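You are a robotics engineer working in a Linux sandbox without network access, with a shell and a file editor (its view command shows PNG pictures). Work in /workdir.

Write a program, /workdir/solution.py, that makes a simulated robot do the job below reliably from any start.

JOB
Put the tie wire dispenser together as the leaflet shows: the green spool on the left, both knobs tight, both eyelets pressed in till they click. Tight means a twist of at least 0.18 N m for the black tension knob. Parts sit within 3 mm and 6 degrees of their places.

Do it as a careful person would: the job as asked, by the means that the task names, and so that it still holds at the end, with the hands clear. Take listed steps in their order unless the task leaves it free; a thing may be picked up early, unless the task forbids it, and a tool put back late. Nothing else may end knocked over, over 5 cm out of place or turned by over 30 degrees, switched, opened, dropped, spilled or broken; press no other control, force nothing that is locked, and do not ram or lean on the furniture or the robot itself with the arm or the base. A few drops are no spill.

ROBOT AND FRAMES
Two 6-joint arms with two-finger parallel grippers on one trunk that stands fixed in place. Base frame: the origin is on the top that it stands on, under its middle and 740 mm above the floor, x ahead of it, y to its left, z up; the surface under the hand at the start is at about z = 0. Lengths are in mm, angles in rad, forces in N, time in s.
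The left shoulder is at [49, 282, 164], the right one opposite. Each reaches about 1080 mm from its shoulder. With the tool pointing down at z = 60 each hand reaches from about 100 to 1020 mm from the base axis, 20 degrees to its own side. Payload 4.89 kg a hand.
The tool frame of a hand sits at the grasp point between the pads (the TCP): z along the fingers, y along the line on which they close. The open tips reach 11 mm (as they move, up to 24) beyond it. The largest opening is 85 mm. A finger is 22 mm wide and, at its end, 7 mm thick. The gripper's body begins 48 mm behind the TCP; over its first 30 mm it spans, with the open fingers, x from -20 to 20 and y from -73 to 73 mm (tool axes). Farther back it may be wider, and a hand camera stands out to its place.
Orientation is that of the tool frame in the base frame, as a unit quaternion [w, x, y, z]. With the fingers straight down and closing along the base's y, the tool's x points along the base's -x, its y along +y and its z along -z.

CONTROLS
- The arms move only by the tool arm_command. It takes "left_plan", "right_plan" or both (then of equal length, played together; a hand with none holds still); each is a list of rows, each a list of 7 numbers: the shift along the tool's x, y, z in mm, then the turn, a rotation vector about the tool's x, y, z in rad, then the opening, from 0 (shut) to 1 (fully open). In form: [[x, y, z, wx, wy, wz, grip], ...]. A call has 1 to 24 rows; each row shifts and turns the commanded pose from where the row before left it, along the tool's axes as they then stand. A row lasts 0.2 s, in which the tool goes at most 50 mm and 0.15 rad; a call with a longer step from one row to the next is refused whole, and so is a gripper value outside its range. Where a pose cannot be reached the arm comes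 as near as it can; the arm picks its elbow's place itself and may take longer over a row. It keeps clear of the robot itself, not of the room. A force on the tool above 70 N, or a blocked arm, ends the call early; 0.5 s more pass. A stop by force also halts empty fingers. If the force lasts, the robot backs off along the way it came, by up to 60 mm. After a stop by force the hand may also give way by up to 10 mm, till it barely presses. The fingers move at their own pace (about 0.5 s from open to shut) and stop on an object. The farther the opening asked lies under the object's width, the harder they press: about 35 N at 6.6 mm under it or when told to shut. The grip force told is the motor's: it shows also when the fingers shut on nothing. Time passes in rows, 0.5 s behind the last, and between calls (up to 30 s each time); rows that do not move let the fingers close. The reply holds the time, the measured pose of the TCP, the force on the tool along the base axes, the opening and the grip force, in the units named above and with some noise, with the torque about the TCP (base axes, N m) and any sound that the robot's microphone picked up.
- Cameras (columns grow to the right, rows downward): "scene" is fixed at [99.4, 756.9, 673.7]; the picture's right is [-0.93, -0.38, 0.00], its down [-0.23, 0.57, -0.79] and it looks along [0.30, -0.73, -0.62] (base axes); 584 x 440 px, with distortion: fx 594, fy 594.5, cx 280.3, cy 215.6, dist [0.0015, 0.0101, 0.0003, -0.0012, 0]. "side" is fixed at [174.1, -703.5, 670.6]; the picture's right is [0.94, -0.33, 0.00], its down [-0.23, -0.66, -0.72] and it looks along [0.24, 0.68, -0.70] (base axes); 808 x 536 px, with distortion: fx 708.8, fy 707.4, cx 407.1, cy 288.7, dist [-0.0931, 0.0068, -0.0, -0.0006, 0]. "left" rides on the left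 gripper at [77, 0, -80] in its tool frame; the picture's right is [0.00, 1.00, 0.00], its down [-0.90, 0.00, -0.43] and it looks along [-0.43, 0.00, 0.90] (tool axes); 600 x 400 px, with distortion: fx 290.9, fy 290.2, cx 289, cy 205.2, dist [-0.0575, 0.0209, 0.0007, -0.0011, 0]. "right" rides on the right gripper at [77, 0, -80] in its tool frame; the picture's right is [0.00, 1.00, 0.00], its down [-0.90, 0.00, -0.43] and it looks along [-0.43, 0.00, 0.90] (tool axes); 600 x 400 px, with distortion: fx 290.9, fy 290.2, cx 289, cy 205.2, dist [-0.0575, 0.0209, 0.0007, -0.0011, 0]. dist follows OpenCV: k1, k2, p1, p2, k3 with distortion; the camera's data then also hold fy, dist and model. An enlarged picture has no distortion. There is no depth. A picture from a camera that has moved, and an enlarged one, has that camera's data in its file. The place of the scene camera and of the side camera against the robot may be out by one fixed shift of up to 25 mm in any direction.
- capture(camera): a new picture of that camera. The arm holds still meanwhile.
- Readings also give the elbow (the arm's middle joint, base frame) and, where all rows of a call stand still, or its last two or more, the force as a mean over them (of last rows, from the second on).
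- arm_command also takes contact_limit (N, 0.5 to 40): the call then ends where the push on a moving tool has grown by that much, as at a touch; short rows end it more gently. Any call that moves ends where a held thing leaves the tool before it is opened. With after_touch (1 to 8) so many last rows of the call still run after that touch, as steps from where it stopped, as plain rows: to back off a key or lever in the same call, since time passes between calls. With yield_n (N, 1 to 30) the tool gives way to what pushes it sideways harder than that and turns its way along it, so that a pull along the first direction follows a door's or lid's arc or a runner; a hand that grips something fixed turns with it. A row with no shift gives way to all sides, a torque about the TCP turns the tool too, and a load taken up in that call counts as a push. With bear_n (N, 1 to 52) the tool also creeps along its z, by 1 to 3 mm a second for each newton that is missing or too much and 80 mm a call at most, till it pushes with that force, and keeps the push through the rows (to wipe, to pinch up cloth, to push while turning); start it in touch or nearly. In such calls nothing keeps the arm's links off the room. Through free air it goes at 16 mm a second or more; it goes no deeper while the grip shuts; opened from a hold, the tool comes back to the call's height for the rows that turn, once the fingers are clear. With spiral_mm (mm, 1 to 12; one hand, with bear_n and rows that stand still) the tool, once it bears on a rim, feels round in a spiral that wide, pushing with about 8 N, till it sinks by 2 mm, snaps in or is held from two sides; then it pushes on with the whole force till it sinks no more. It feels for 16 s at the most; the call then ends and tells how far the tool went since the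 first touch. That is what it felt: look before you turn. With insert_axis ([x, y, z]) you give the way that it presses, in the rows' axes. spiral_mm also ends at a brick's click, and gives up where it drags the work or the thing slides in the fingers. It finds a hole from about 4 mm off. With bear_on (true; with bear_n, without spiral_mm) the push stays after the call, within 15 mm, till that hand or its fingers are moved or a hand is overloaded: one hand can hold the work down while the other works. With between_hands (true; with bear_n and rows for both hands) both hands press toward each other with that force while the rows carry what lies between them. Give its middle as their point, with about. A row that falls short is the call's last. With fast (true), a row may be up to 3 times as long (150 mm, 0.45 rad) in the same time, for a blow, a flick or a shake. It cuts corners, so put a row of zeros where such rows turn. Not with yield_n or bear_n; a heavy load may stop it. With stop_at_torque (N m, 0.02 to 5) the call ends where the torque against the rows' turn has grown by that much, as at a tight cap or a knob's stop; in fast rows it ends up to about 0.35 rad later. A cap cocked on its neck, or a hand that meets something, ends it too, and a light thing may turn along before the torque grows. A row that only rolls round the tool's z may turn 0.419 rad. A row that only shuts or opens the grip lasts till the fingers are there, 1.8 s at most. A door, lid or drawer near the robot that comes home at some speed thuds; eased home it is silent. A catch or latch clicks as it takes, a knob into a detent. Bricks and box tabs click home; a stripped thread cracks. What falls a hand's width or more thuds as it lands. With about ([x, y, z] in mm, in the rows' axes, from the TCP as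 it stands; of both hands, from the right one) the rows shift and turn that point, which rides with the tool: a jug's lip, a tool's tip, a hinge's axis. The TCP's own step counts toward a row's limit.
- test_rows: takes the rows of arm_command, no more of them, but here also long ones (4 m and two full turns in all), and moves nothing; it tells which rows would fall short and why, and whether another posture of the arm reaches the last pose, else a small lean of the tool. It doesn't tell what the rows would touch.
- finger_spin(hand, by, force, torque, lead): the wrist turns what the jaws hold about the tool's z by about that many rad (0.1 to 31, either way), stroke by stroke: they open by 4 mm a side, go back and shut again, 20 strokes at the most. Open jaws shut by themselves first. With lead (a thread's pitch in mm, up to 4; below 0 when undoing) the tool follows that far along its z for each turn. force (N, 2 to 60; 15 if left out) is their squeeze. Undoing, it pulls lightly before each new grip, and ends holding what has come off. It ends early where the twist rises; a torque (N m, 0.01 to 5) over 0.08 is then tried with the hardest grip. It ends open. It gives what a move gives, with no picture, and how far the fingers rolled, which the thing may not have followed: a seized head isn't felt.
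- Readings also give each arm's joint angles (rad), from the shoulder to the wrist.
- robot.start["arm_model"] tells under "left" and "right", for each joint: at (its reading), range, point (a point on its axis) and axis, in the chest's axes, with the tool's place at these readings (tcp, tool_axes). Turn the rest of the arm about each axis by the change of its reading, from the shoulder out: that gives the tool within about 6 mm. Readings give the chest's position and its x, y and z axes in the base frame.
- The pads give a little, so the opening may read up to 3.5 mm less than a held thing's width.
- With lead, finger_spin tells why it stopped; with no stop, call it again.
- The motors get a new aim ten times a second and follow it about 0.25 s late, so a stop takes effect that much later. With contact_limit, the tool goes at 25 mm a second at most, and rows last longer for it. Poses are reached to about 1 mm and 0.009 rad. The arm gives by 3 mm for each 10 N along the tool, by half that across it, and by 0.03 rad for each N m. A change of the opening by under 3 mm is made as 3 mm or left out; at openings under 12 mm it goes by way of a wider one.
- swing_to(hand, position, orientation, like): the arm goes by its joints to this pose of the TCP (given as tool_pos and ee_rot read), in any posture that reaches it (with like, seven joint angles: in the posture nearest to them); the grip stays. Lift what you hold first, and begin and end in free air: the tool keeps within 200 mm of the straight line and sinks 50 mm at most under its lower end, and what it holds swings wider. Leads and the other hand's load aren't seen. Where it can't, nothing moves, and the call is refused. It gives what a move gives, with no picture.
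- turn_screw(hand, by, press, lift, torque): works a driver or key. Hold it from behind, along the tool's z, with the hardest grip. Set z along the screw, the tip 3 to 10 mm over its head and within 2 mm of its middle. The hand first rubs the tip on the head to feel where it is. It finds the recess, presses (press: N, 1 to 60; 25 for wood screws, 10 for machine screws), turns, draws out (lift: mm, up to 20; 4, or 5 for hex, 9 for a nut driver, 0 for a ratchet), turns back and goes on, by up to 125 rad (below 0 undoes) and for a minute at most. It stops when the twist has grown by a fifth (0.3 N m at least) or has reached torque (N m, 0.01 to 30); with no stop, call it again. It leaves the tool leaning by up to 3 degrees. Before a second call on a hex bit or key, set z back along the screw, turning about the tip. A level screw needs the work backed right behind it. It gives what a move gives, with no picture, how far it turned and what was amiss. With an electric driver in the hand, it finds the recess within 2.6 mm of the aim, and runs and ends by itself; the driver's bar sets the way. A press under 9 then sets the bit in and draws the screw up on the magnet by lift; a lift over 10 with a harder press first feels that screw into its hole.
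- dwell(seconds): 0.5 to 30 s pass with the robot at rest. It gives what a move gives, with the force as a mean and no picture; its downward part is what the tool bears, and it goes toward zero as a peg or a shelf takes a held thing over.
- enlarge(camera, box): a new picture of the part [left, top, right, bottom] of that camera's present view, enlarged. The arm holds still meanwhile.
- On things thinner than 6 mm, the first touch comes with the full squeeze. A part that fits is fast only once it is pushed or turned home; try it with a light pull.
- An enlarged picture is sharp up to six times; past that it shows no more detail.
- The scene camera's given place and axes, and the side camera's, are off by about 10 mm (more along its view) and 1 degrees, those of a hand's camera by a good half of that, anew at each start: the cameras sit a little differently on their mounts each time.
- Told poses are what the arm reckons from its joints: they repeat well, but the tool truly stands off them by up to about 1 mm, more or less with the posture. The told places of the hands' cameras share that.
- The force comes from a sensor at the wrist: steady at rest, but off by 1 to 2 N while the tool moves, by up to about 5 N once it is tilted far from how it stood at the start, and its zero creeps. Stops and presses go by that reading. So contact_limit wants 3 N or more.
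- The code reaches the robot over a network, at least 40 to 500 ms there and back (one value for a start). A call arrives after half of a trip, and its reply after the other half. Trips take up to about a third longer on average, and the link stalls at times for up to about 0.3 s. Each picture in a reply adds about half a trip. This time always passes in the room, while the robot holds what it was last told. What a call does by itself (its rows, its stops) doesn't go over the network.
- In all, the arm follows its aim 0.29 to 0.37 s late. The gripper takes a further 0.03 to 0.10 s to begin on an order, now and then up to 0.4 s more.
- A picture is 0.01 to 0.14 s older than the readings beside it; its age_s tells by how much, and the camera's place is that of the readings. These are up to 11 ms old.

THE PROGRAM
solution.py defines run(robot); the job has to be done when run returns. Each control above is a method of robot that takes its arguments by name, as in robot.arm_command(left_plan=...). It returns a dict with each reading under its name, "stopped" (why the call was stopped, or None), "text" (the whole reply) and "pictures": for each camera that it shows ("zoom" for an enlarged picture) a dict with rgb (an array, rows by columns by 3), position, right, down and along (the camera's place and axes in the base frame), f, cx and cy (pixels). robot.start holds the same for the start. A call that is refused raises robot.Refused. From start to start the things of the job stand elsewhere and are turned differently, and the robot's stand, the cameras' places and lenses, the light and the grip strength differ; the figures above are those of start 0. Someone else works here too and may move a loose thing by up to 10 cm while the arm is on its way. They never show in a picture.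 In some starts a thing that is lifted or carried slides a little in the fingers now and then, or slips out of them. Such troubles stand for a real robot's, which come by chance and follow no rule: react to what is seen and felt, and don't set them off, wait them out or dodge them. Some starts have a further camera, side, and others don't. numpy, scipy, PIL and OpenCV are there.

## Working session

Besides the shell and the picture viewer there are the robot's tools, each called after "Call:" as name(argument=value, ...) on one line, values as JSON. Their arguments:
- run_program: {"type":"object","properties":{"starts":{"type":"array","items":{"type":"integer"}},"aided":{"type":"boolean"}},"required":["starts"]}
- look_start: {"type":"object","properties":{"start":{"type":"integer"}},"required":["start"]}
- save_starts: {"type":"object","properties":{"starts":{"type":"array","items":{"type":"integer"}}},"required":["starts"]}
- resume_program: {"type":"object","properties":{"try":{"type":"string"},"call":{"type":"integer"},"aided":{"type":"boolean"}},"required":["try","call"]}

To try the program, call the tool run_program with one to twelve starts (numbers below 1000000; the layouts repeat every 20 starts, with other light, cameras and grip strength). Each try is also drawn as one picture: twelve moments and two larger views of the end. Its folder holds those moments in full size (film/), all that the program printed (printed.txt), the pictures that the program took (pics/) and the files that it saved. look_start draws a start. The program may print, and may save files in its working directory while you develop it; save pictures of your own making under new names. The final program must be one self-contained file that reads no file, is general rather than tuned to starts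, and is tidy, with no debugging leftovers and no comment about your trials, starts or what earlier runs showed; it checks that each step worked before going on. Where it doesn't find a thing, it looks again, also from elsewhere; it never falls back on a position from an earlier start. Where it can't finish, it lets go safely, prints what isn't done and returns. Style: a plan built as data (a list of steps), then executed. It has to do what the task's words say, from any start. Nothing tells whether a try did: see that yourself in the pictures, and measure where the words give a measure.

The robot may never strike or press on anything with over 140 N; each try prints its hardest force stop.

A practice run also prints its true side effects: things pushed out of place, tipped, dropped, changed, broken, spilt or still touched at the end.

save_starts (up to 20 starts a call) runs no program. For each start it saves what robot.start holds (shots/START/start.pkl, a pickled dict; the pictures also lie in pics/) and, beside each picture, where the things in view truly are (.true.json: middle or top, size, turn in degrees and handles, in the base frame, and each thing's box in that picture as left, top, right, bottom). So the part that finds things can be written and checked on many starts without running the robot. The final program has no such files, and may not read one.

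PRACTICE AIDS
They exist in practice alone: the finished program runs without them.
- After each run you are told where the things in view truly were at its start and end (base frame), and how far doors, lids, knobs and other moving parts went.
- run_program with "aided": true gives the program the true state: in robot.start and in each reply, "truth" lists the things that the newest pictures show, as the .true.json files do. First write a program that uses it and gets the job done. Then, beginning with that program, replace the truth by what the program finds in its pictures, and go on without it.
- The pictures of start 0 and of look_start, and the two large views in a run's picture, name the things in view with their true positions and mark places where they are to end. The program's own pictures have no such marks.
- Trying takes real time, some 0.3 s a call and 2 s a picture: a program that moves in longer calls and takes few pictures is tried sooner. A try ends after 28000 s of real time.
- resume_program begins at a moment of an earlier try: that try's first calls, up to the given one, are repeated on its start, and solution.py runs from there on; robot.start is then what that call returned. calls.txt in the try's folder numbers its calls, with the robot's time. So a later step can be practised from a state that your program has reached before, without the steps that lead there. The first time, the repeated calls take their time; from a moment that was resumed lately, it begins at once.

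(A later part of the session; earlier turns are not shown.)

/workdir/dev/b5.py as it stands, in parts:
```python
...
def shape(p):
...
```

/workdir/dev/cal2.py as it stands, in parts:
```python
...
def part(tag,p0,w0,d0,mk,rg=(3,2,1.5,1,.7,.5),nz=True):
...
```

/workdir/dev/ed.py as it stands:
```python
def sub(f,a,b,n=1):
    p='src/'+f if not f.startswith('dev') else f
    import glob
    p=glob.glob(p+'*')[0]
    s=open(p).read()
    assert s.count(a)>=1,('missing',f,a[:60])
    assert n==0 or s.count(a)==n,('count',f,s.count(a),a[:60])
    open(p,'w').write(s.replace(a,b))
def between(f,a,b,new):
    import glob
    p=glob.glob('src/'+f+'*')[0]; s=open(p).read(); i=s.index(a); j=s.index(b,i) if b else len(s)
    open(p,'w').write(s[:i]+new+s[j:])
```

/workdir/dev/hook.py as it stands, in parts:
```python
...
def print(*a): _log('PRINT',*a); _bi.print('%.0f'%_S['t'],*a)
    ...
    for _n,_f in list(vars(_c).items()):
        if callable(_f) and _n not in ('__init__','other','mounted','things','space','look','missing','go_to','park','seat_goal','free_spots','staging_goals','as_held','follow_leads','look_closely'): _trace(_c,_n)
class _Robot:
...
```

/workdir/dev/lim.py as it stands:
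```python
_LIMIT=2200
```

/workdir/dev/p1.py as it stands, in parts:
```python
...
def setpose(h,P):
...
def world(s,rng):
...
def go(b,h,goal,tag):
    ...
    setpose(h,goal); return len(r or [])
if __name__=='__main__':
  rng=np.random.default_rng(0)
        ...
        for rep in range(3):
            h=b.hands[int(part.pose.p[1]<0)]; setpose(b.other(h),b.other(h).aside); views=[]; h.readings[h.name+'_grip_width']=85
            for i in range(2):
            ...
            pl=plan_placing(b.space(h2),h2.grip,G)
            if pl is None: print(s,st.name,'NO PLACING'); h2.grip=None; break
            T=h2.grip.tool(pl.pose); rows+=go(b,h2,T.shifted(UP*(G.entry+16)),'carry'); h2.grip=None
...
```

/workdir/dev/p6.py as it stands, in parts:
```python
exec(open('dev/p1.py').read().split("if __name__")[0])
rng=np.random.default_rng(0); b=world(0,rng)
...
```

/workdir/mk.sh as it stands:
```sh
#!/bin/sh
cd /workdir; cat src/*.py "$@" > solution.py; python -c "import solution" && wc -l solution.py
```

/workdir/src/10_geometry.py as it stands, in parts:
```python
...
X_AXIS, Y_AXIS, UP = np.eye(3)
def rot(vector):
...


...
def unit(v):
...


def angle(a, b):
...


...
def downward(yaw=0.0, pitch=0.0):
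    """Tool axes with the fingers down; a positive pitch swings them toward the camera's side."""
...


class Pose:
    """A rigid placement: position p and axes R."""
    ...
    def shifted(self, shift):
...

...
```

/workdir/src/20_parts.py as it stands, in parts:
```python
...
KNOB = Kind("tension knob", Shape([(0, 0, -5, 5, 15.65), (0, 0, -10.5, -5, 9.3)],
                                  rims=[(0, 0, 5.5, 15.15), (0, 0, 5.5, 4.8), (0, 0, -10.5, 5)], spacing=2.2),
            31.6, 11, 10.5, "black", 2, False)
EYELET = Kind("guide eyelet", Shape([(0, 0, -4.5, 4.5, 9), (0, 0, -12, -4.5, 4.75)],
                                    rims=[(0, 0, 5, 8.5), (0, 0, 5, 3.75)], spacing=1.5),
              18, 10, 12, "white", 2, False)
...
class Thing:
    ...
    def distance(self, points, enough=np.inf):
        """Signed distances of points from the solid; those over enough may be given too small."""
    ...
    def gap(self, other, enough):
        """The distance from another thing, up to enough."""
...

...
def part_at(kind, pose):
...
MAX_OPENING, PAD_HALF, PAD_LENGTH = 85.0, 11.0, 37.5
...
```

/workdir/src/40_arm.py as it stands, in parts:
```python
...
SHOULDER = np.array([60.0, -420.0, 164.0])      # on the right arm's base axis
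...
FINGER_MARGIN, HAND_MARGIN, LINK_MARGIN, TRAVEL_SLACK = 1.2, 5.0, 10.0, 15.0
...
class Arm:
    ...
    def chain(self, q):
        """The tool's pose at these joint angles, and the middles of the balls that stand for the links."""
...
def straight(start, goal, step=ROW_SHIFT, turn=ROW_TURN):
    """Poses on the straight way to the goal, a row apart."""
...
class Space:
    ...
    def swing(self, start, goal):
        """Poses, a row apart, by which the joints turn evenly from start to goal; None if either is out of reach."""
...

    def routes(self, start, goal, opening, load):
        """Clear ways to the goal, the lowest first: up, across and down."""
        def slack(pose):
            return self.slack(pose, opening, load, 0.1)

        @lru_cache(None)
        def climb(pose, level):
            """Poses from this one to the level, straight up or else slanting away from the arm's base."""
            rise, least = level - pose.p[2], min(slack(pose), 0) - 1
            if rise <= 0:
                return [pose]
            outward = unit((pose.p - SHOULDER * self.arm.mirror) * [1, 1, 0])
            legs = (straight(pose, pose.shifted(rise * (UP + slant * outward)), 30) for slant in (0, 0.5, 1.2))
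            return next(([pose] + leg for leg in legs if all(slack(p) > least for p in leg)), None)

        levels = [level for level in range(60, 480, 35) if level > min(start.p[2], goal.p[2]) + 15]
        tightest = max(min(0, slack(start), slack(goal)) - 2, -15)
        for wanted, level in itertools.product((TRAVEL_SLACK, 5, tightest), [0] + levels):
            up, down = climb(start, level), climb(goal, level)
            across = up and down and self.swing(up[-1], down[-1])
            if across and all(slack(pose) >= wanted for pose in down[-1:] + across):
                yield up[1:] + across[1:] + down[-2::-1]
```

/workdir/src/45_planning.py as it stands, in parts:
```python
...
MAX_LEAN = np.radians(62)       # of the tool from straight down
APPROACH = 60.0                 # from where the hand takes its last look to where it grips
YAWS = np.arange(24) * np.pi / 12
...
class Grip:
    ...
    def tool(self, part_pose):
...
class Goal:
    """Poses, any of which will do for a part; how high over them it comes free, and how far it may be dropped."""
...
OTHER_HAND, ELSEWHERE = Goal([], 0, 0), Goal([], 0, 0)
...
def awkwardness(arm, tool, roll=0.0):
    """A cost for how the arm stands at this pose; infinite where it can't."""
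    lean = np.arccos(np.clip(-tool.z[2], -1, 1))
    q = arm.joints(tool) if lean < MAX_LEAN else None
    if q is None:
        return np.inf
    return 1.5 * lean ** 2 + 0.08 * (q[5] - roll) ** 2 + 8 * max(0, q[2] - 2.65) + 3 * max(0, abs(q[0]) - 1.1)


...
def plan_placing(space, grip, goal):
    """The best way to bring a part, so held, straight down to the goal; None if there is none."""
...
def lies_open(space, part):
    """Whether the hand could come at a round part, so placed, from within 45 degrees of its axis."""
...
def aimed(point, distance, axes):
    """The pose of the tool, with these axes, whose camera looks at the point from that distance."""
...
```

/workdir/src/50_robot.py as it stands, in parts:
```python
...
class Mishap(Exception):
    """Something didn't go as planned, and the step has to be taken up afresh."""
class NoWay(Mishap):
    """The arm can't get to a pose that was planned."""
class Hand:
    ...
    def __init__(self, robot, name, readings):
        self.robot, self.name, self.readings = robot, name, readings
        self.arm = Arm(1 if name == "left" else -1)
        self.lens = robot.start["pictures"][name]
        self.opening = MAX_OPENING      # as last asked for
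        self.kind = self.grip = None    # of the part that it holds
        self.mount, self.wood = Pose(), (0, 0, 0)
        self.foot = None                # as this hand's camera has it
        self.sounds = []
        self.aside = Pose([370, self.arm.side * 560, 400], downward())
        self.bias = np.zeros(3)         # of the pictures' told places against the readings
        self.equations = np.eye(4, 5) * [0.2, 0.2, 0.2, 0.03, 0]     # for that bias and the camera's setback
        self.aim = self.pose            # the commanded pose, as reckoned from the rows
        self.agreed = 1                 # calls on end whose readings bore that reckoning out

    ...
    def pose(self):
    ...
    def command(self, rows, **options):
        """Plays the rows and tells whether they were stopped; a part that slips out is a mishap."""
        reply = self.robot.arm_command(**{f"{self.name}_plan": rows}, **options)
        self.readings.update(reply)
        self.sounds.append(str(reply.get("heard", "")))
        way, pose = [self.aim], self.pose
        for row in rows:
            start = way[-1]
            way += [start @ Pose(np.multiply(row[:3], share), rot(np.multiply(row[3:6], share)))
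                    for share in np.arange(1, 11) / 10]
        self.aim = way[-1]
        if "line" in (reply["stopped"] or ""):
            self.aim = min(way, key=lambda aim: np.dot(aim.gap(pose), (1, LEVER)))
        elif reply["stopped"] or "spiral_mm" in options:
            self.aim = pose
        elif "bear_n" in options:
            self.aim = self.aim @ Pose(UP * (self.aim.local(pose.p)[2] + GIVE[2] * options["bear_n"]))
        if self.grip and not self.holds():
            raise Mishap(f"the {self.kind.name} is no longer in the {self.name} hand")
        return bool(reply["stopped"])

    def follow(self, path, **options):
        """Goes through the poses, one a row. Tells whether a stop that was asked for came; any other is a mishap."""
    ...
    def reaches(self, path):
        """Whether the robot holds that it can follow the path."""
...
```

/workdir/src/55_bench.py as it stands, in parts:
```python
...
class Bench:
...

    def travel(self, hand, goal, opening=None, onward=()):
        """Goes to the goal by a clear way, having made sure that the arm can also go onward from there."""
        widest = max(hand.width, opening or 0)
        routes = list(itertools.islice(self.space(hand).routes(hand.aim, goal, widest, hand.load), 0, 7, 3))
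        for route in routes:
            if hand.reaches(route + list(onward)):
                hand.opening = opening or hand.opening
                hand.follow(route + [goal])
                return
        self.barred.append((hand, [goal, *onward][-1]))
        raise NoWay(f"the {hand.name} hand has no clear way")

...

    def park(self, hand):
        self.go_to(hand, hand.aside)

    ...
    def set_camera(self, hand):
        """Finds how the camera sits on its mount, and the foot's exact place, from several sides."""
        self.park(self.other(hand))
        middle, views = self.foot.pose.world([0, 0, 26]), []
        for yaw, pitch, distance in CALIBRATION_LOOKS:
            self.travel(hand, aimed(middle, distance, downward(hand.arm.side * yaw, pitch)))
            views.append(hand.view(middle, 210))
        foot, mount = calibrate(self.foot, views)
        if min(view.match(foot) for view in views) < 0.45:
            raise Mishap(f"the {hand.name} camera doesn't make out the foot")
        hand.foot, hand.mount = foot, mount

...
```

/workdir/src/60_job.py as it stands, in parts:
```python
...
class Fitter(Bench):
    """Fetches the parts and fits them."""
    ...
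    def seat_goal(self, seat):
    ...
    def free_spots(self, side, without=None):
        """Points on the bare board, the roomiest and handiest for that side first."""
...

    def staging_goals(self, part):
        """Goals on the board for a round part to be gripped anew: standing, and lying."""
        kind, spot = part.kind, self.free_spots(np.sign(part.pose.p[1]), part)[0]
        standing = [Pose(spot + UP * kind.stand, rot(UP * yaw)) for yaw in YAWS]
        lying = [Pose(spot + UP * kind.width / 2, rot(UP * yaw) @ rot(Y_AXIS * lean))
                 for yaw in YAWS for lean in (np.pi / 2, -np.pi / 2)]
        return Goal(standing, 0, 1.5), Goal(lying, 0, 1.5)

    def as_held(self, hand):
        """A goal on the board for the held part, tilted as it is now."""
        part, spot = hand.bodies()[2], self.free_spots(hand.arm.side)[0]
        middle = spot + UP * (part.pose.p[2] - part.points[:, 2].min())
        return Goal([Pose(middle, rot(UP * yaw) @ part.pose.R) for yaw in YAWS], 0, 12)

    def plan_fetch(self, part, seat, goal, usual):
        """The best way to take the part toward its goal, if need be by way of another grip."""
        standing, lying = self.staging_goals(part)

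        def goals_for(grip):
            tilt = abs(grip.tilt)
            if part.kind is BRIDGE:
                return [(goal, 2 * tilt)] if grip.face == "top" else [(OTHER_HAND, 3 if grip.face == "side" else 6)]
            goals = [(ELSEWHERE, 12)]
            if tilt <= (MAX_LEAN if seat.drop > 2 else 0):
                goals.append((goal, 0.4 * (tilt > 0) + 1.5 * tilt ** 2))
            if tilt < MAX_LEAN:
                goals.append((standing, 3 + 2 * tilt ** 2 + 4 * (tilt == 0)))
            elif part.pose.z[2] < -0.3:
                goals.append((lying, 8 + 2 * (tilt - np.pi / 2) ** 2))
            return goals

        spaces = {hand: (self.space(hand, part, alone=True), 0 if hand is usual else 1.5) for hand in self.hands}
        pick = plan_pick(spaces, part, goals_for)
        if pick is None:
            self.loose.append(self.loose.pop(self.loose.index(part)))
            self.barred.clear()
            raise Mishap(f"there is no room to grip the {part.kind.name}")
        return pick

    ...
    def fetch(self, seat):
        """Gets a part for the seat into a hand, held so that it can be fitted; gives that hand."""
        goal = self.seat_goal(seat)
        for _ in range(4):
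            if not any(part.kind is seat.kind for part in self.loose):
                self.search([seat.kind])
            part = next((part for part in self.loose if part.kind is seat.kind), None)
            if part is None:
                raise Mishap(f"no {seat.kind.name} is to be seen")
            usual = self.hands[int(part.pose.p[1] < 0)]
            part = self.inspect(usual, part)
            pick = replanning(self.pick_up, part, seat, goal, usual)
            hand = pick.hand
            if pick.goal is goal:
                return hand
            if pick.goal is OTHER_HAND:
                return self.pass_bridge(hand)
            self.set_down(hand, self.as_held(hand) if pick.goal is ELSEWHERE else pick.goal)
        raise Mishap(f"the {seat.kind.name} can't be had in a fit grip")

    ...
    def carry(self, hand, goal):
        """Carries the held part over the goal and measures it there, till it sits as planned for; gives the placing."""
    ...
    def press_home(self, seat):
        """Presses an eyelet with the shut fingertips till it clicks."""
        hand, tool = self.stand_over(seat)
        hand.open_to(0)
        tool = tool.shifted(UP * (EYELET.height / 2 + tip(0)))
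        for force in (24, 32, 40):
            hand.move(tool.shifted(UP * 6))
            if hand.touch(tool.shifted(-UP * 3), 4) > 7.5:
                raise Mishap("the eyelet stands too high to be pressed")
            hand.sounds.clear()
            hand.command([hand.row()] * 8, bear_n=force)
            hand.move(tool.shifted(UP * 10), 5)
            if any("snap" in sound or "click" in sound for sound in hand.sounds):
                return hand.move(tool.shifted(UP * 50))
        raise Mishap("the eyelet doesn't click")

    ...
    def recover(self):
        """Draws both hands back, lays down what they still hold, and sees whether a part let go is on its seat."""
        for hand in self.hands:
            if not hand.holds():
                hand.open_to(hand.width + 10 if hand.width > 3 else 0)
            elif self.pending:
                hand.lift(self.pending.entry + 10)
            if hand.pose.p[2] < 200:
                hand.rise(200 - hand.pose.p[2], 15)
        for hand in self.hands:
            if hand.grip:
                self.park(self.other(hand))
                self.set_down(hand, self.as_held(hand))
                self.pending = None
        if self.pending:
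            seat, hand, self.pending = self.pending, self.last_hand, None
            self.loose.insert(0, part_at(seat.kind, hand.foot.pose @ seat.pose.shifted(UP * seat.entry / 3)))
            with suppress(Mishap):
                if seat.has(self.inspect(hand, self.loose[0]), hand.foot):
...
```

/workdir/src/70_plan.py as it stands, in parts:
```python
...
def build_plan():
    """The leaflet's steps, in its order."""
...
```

```bash
cd /workdir && cat > /tmp/e.py <<'E'
exec(open('dev/ed.py').read())
# clicks are remembered from the moment that the part is put in
sub('60','''        goal = self.seat_goal(seat)
        for attempt in range(3):
            placing = self.carry(hand, goal)''','''        goal, hand.clicked = self.seat_goal(seat), False
        for attempt in range(3):
            placing = self.carry(hand, goal)''')
sub('60','''            hand.sounds.clear()
''','')
sub('60','''            if any("snap" in sound or "click" in sound for sound in hand.sounds):''','''            if hand.clicked:''')
sub('50','''        self.sounds = []
''','''        self.clicked = False            # since it began to put in its last part
''')
sub('50','''        self.sounds.append(str(reply.get("heard", "")))
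''','''        self.clicked |= any(sound in str(reply.get("heard")) for sound in ("snap", "click"))
''')
# routes
between('40','    def routes(self',None,'''    def climb(self, start, level, opening, load):
        """Poses from start up to the level, straight or else on a slant from or to the arm's base; None if barred."""
        rise, least = level - start.p[2], min(self.slack(start, opening, load, 0.1), 0) - 1
        if rise <= 0:
            return [start]
        outward = unit((start.p - SHOULDER * self.arm.mirror) * [1, 1, 0])
        for slant in (0, 0.5, -0.5, 1.2, -1.2):
            leg = straight(start, start.shifted(rise * (UP + slant * outward)), 30)
            if all(self.slack(pose, opening, load, 0.1) > least for pose in leg):
                return [start] + leg
        return None

    def routes(self, start, goal, opening, load):
        """Clear ways to the goal, the lowest first: up, across and down."""
        def slack(pose):
            return self.slack(pose, opening, load, 0.1)

        climb = lru_cache(None)(self.climb)
        levels = [level for level in range(60, 480, 35) if level > min(start.p[2], goal.p[2]) + 15]
        tightest = max(min(0, slack(start), slack(goal)) - 2, -15)
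        for wanted, level in itertools.product((TRAVEL_SLACK, 5, tightest), [0] + levels):
            up, down = (climb(pose, level, opening, load) for pose in (start, goal))
            across = up and down and self.swing(up[-1], down[-1])
            if across and all(slack(pose) >= wanted for pose in down[-1:] + across):
                yield up[1:] + across[1:] + down[-2::-1]

    def detours(self, start, goal, opening, load):
        """Clear ways to the goal through a pose in which the tool stands upright, high over the board."""
        for y in (start.p[1], goal.p[1], self.arm.side * 200):
            via = Pose([330, np.clip(y, -250, 250), 330], downward())
            legs = [next(self.routes(a, b, opening, load), None) for a, b in ((start, via), (via, goal))]
            if all(legs):
                yield legs[0] + legs[1]
''')
between('55','    def travel(self','    def park(self','''    def try_travel(self, hand, goal, opening, onward=()):
        """Goes to the goal if there is a clear way, and the arm can also go onward from there; tells whether it did."""
        space, trip = self.space(hand), (hand.aim, goal, max(hand.width, opening or 0), hand.load)
        for route in itertools.chain(itertools.islice(space.routes(*trip), 0, 7, 3), space.detours(*trip)):
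            if hand.reaches(route + list(onward)):
                hand.opening = opening or hand.opening
                hand.follow(route + [goal])
                return True
        return False

    def travel(self, hand, goal, opening=None, onward=()):
        """Goes to a planned pose; one that it can't get to is barred from further plans."""
        if not self.try_travel(hand, goal, opening, onward):
            self.barred.append((hand, [goal, *onward][-1]))
            raise NoWay(f"the {hand.name} hand has no clear way")

    def go_to(self, hand, pose):
        """Goes to one of the fixed places."""
        if hand.pose.gap(pose)[0] > 10 and not self.try_travel(hand, pose, None if hand.grip else MAX_OPENING):
            raise Mishap(f"the {hand.name} hand has no clear way")

''')
sub('55','''            self.travel(hand, aimed(middle, distance, downward(hand.arm.side * yaw, pitch)))''','''            self.go_to(hand, aimed(middle, distance, downward(hand.arm.side * yaw, pitch)))''')
sub('60','''            if hand.pose.p[2] < 200:
                hand.rise(200 - hand.pose.p[2], 15)
''','''            climb = self.space(hand).climb(hand.aim, 200, hand.width, hand.load)
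            hand.follow(climb or straight(hand.aim, hand.aim.shifted(UP * 30), 15))
''')
sub('45','''    return 1.5 * lean ** 2 + 0.08 * (q[5] - roll) ** 2 + 8 * max(0, q[2] - 2.65) + 3 * max(0, abs(q[0]) - 1.1)''',
'''    cramped = 8 * max(0, q[2] - 2.65) + 6 * max(0, 0.9 - q[2]) + 3 * max(0, abs(q[0]) - 1.1)
    return 1.5 * lean ** 2 + 0.08 * (q[5] - roll) ** 2 + cramped''')
# turning a part over
between('60','    def staging_goals(self','    def as_held(self','''    def staging_goal(self, part, tilts, drop):
        """A goal on the board for a part that is to be gripped anew, with its axis tilted by one of these angles."""
        spot, poses = self.free_spots(np.sign(part.pose.p[1]), part)[0], []
        for axes in (rot(Y_AXIS * tilt) for tilt in tilts):
            middle = spot - UP * np.min(part.shape.points @ axes[2])
            poses += [Pose(middle, rot(UP * yaw) @ axes) for yaw in YAWS]
        return Goal(poses, 0, drop)

''')
sub('60','''        standing, lying = self.staging_goals(part)
''','''        standing = self.staging_goal(part, [0], 1.5)
        lying = {tilt: self.staging_goal(part, [tilt, -tilt], 12) for tilt in np.radians([75, 90, 105, 120])}
''')
sub('60','''            goals = [(ELSEWHERE, 12)]''','''            goals = [(ELSEWHERE, 14)]''')
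sub('60','''                goals.append((lying, 8 + 2 * (tilt - np.pi / 2) ** 2))''','''                goals += [(spot, 6 + 2 * (tilt - end) ** 2 + 12 * (end - 1.5) ** 2)
                          for end, spot in lying.items() if tilt - end < MAX_LEAN]''')
E
python /tmp/e.py; grep -n "sounds" src/*.py dev/hook.py; sed -i "s/'staging_goals'/'staging_goal','try_travel'/" dev/hook.py; python dev/p6.py 2>&1 | head -8
```

```text
[375.  30.  14.] [array([536.5,  64. ,   0. ]), array([354., 610.,   0.])]
[ 0.84  1.14  0.57  0.69  1.3  -0.16] [[-0.43  0.5  -0.75]
 [ 0.25  0.87  0.43]
 [ 0.87 -0.   -0.5 ]]
[15.0, 15.0, 15.0, 15.0, -inf, -inf, -inf, -inf, -inf, -inf, -inf, -inf, -inf, -inf]
[array([ 0.84,  1.14,  0.57,  0.69,  1.3 , -0.16]), array([ 0.84,  1.12,  0.46,  0.56,  1.3 , -0.16]), None, None, None, None, None]
7 [26, 27, 28, 28, 30, 31, 33]
Traceback (most recent call last):
```

```bash
cd /workdir && cat > /tmp/e.py <<'E'
exec(open('dev/ed.py').read())
sub('55','''        if hand.pose.gap(pose)[0] > 10 and not self.try_travel(hand, pose, None if hand.grip else MAX_OPENING):
''','''        away = np.any(np.greater(hand.pose.gap(pose), (10, 0.1)))
        if away and not self.try_travel(hand, pose, None if hand.grip else MAX_OPENING):
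''')
E
python /tmp/e.py; cat > dev/p7.py <<'E'
exec(open('dev/p1.py').read().split("if __name__")[0])
def rest(b,K,xy,R):
    P=Pose([*xy,60],R); pts=P.world(K.shape.points)
    for _ in range(60):
        g=min(x.distance(P.world(K.shape.points)).min() for x in (b.table,b.board)); P=P.shifted(-UP*(g-.2))
        if abs(g-.2)<.05: break
    return part_at(K,P)
K={'e':EYELET,'k':KNOB}[sys.argv[1]]; tl=np.radians(float(sys.argv[2])); rng=np.random.default_rng(int(sys.argv[3]))
for it in range(int(sys.argv[4])):
    s=int(rng.integers(20)); b=world(s,rng); b.loose=[]; plan=[x.seat for x in build_plan() if x.action is Fitter.place]
    seat=[x for x in plan if x.kind is K][int(rng.integers(2))]; b.filled=plan[:plan.index(seat)]
    while True:
        xy=b.foot.pose.p[:2]+[rng.uniform(-150,110),rng.uniform(-380,380)]
        part=rest(b,K,xy,rot(UP*rng.uniform(0,6.3))@rot(Y_AXIS*tl))
        if b.foot.gap(part,5)>2: break
    b.loose=[part]; goal=b.seat_goal(seat); out='%d %s'%(s,(part.pose.p-b.foot.pose.p).round()); t0=time.time()
    for rep in range(5):
        h=b.hands[int(part.pose.p[1]<0)]
        for e in b.hands: setpose(e,e.aside); e.readings[e.name+'_grip_width']=85
        try: pk=b.plan_fetch(part,seat,goal,h)
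        except Mishap as e: out+=' FAIL'; break
        h2=pk.hand; g=pk.grip; tool=g.tool(pk.part.pose); h2.readings[h2.name+'_grip_width']=pk.opening; go(b,h2,tool.shifted(-tool.z*APPROACH),'pre'); b.loose=[]
        h2.kind,h2.grip=K,g; h2.readings[h2.name+'_grip_width']=g.width; setpose(h2,tool.shifted(UP*25))
        out+=' | %s tau %d lean %d c%.1f'%(h2.name[0] if h2 is not h else '',np.degrees(g.tilt),np.degrees(angle(tool.z,-UP)),pk.cost)
        if pk.goal is goal: out+=' DONE'; break
        G=b.as_held(h2) if pk.goal is ELSEWHERE else pk.goal
        sp=[b.space(e,alone=True) for e in b.hands]; hd=[p for p in G.poses if any(lies_open(s_,part_at(h2.kind,p)) for s_ in sp)]
        if plan_placing(b.space(h2),h2.grip,replace(G,poses=hd)): G=replace(G,poses=hd)
        pl=plan_placing(b.space(h2),h2.grip,G)
        if pl is None: out+=' NO PLACING'; break
        T=g.tool(pl.pose); go(b,h2,T.shifted(UP*(16+pl.drop)),'carry'); h2.grip=None; setpose(h2,T.shifted(UP*40)); go(b,h2,h2.aside,'park')
        t=np.degrees(angle(pl.pose.z,UP)); out+=' -> %s%d drop %d'%('E' if pk.goal is ELSEWHERE else '',t,pl.drop)
        R=pl.pose.R
        if 60<t<125: a=np.arctan2(R[1,2],R[0,2]); R=rot(UP*a)@rot(Y_AXIS*np.pi/2)
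        part=rest(b,K,pl.pose.p[:2],R); b.loose=[part]
    print(out,'%.0fs'%(time.time()-t0),flush=True)
E
(timeout 500 python dev/p7.py e 180 0 10 > /tmp/a.txt 2>&1 &  timeout 500 python dev/p7.py k 180 0 10 > /tmp/b.txt 2>&1; wait); cat /tmp/a.txt; echo; cat /tmp/b.txt
```

```text
17 [ -70. -175.    5.] |  tau -135 lean 45 c8.7 -> 89 drop 9 |  tau 59 lean 29 c6.0 -> 0 drop 1 |  tau 0 lean 0 c0.1 DONE 8s
Traceback (most recent call last):
  File "/workdir/dev/p7.py", line 10, in <module>
    s=int(rng.integers(20)); b=world(s,rng); b.loose=[]; plan=[x.seat for x in build_plan() if x.action is Fitter.place]
                               ~~~~~^^^^^^^
  File "<string>", line 13, in world
TypeError: 'numpy.ndarray' object is not callable

17 [ -70. -175.    6.] |  tau -135 lean 45 c8.7 -> 89 drop 3 |  tau -45 lean 44 c5.3 -> 0 drop 1 |  tau 0 lean 0 c0.0 DONE 4s
Traceback (most recent call last):
  File "/workdir/dev/p7.py", line 10, in <module>
    s=int(rng.integers(20)); b=world(s,rng); b.loose=[]; plan=[x.seat for x in build_plan() if x.action is Fitter.place]
                               ~~~~~^^^^^^^
  File "<string>", line 13, in world
TypeError: 'numpy.ndarray' object is not callable
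```

```bash
cd /workdir && sed -i 's/R=pl.pose.R/RR=pl.pose.R/; s/a=np.arctan2(R\[1,2\],R\[0,2\]); R=rot/a=np.arctan2(RR[1,2],RR[0,2]); RR=rot/; s/pl.pose.p\[:2\],R)/pl.pose.p[:2],RR)/' dev/p7.py; (timeout 560 python dev/p7.py e 180 0 16 > /tmp/a.txt 2>&1 &  timeout 560 python dev/p7.py k 180 1 16 > /tmp/b.txt 2>&1; wait); cat /tmp/a.txt; echo; cat /tmp/b.txt
```

```text
17 [ -70. -175.    5.] |  tau -135 lean 45 c8.7 -> 89 drop 9 |  tau 59 lean 29 c6.0 -> 0 drop 1 |  tau 0 lean 0 c0.1 DONE 9s
12 [   9. -324.   13.] |  tau -135 lean 45 c8.7 -> 89 drop 9 |  tau -29 lean 59 c5.3 -> 0 drop 0 |  tau 0 lean 0 c0.1 DONE 4s
2 [ -20. -241.   13.] |  tau -135 lean 45 c8.6 -> 89 drop 12 |  tau 59 lean 29 c6.5 -> 0 drop 1 |  tau 0 lean 0 c0.1 DONE 7s
9 [-110. -209.    5.] |  tau -135 lean 45 c8.7 -> 89 drop 9 |  tau -29 lean 59 c5.3 -> 0 drop 1 |  tau 0 lean 0 c0.1 DONE 4s
10 [ -85. -221.    5.] |  tau -135 lean 45 c8.7 -> 89 drop 9 |  tau -29 lean 59 c5.3 -> 0 drop 0 |  tau 0 lean 0 c0.1 DONE 4s
15 [ -35. -349.    5.] |  tau -135 lean 45 c8.7 -> 89 drop 9 |  tau -29 lean 59 c5.3 -> 0 drop 1 |  tau 0 lean 0 c0.1 DONE 4s
17 [-12. 115.   5.] |  tau -135 lean 45 c9.7 -> 89 drop 9 |  tau -29 lean 59 c5.3 -> 0 drop 0 |  tau 0 lean 0 c0.1 DONE 14s
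6 [ 43. 221.   5.] |  tau -135 lean 45 c8.7 -> 89 drop 12 |  tau -29 lean 59 c5.3 -> 0 drop 0 |  tau 0 lean 0 c0.1 DONE 5s
5 [  68. -256.   19.] |  tau -135 lean 45 c8.7 -> 89 drop 9 |  tau -29 lean 59 c5.3 -> 0 drop 0 |  tau 0 lean 0 c0.1 DONE 5s
0 [-148.  -39.    5.] |  tau -135 lean 45 c8.7 -> 89 drop 9 |  tau -29 lean 59 c5.3 -> 0 drop 0 |  tau 0 lean 0 c0.1 DONE 4s
0 [108.  38.   5.] |  tau 150 lean 29 c9.5 -> 89 drop 12 |  tau 59 lean 29 c6.0 -> 0 drop 0 |  tau 0 lean 0 c0.1 DONE 16s
0 [-135.  112.    5.] |  tau -135 lean 45 c8.7 -> 89 drop 9 |  tau -29 lean 59 c5.3 -> 0 drop 0 |  tau 0 lean 0 c0.1 DONE 5s
17 [ -67. -309.    5.] |  tau -135 lean 45 c8.7 -> 89 drop 9 |  tau 59 lean 29 c6.0 -> 0 drop 1 |  tau 0 lean 0 c0.1 DONE 7s
12 [-112.   85.    5.] |  tau -135 lean 45 c8.8 -> 89 drop 12 |  tau -29 lean 59 c5.3 -> 0 drop 0 |  tau 0 lean 0 c0.1 DONE 7s
16 [ -48. -229.    5.] |  tau -135 lean 45 c8.7 -> 89 drop 9 |  tau -29 lean 59 c5.3 -> 0 drop 0 |  tau 0 lean 0 c0.1 DONE 4s
13 [ -73. -261.    5.] |  tau -135 lean 45 c8.7 -> 89 drop 9 |  tau 59 lean 29 c6.0 -> 0 drop 1 |  tau 0 lean 0 c0.1 DONE 7s

9 [103.  95.   6.] |  tau -135 lean 45 c8.8 -> 89 drop 3 |  tau -45 lean 44 c5.3 -> 0 drop 1 |  tau 0 lean 0 c0.0 DONE 5s
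12 [-87.  -5.  12.] |  tau 135 lean 45 c8.3 -> 89 drop 0 |  tau 45 lean 44 c6.1 -> 0 drop 1 |  tau 0 lean 0 c0.0 DONE 6s
3 [ -54. -132.    6.] |  tau -135 lean 45 c8.8 -> 89 drop 3 |  tau -45 lean 44 c5.2 -> 0 drop 1 |  tau 0 lean 0 c0.0 DONE 5s
1 [-91. 206.   6.] |  tau -135 lean 45 c8.7 -> 89 drop 3 |  tau -45 lean 44 c5.3 -> 0 drop 1 |  tau 0 lean 0 c0.0 DONE 4s
5 [ -93. -130.    6.] |  tau -135 lean 45 c8.7 -> 89 drop 3 |  tau -45 lean 44 c5.2 -> 0 drop 1 |  tau 0 lean 0 c0.0 DONE 4s
4 [-96.  -9.   6.] |  tau -150 lean 29 c9.4 -> 105 drop 3 |  tau -45 lean 44 c5.2 -> 0 drop 1 |  tau 0 lean 0 c0.0 DONE 8s
6 [-89. -13.  11.] |  tau 135 lean 45 c9.2 -> 89 drop 3 |  tau 45 lean 44 c5.4 -> 0 drop 1 |  tau 0 lean 0 c0.0 DONE 9s
18 [-147. -224.    6.] |  tau -135 lean 45 c8.7 -> 89 drop 3 |  tau -45 lean 44 c5.2 -> 0 drop 1 |  tau 0 lean 0 c0.0 DONE 3s
18 [ -38. -202.    6.] |  tau -135 lean 45 c8.7 -> 89 drop 3 |  tau -45 lean 44 c5.2 -> 0 drop 1 |  tau 0 lean 0 c0.0 DONE 3s
19 [ -13. -373.    6.] |  tau -135 lean 45 c8.7 -> 89 drop 3 |  tau -45 lean 44 c5.2 -> 0 drop 1 |  tau 0 lean 0 c0.0 DONE 3s
11 [-114.  251.    6.] |  tau -135 lean 45 c8.7 -> 89 drop 3 |  tau -45 lean 44 c5.3 -> 0 drop 1 |  tau 0 lean 0 c0.0 DONE 3s
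19 [  96. -315.   20.] |  tau -135 lean 45 c8.7 -> 89 drop 3 |  tau -45 lean 44 c5.2 -> 0 drop 1 |  tau 0 lean 0 c0.0 DONE 3s
8 [-13. 324.   6.] |  tau -135 lean 45 c8.7 -> 89 drop 3 |  tau -45 lean 44 c5.3 -> 0 drop 1 |  tau 0 lean 0 c0.0 DONE 3s
19 [-136.  170.    6.] |  tau -135 lean 45 c8.7 -> 89 drop 3 |  tau -45 lean 44 c5.3 -> 0 drop 1 |  tau 0 lean 0 c0.0 DONE 3s
6 [-130.  317.    6.] |  tau -135 lean 45 c8.7 -> 89 drop 6 |  tau -45 lean 44 c5.2 -> 0 drop 1 |  tau 0 lean 0 c0.0 DONE 3s
5 [-104.  179.    6.] |  tau -135 lean 45 c8.7 -> 89 drop 3 |  tau -45 lean 44 c5.3 -> 0 drop 1 |  tau 0 lean 0 c0.0 DONE 4s
```

```bash
cd /workdir && ./mk.sh dev/hook.py dev/lim.py && python -c "import ast;ast.parse(open('solution.py').read())"
```

```text
2113 solution.py
```

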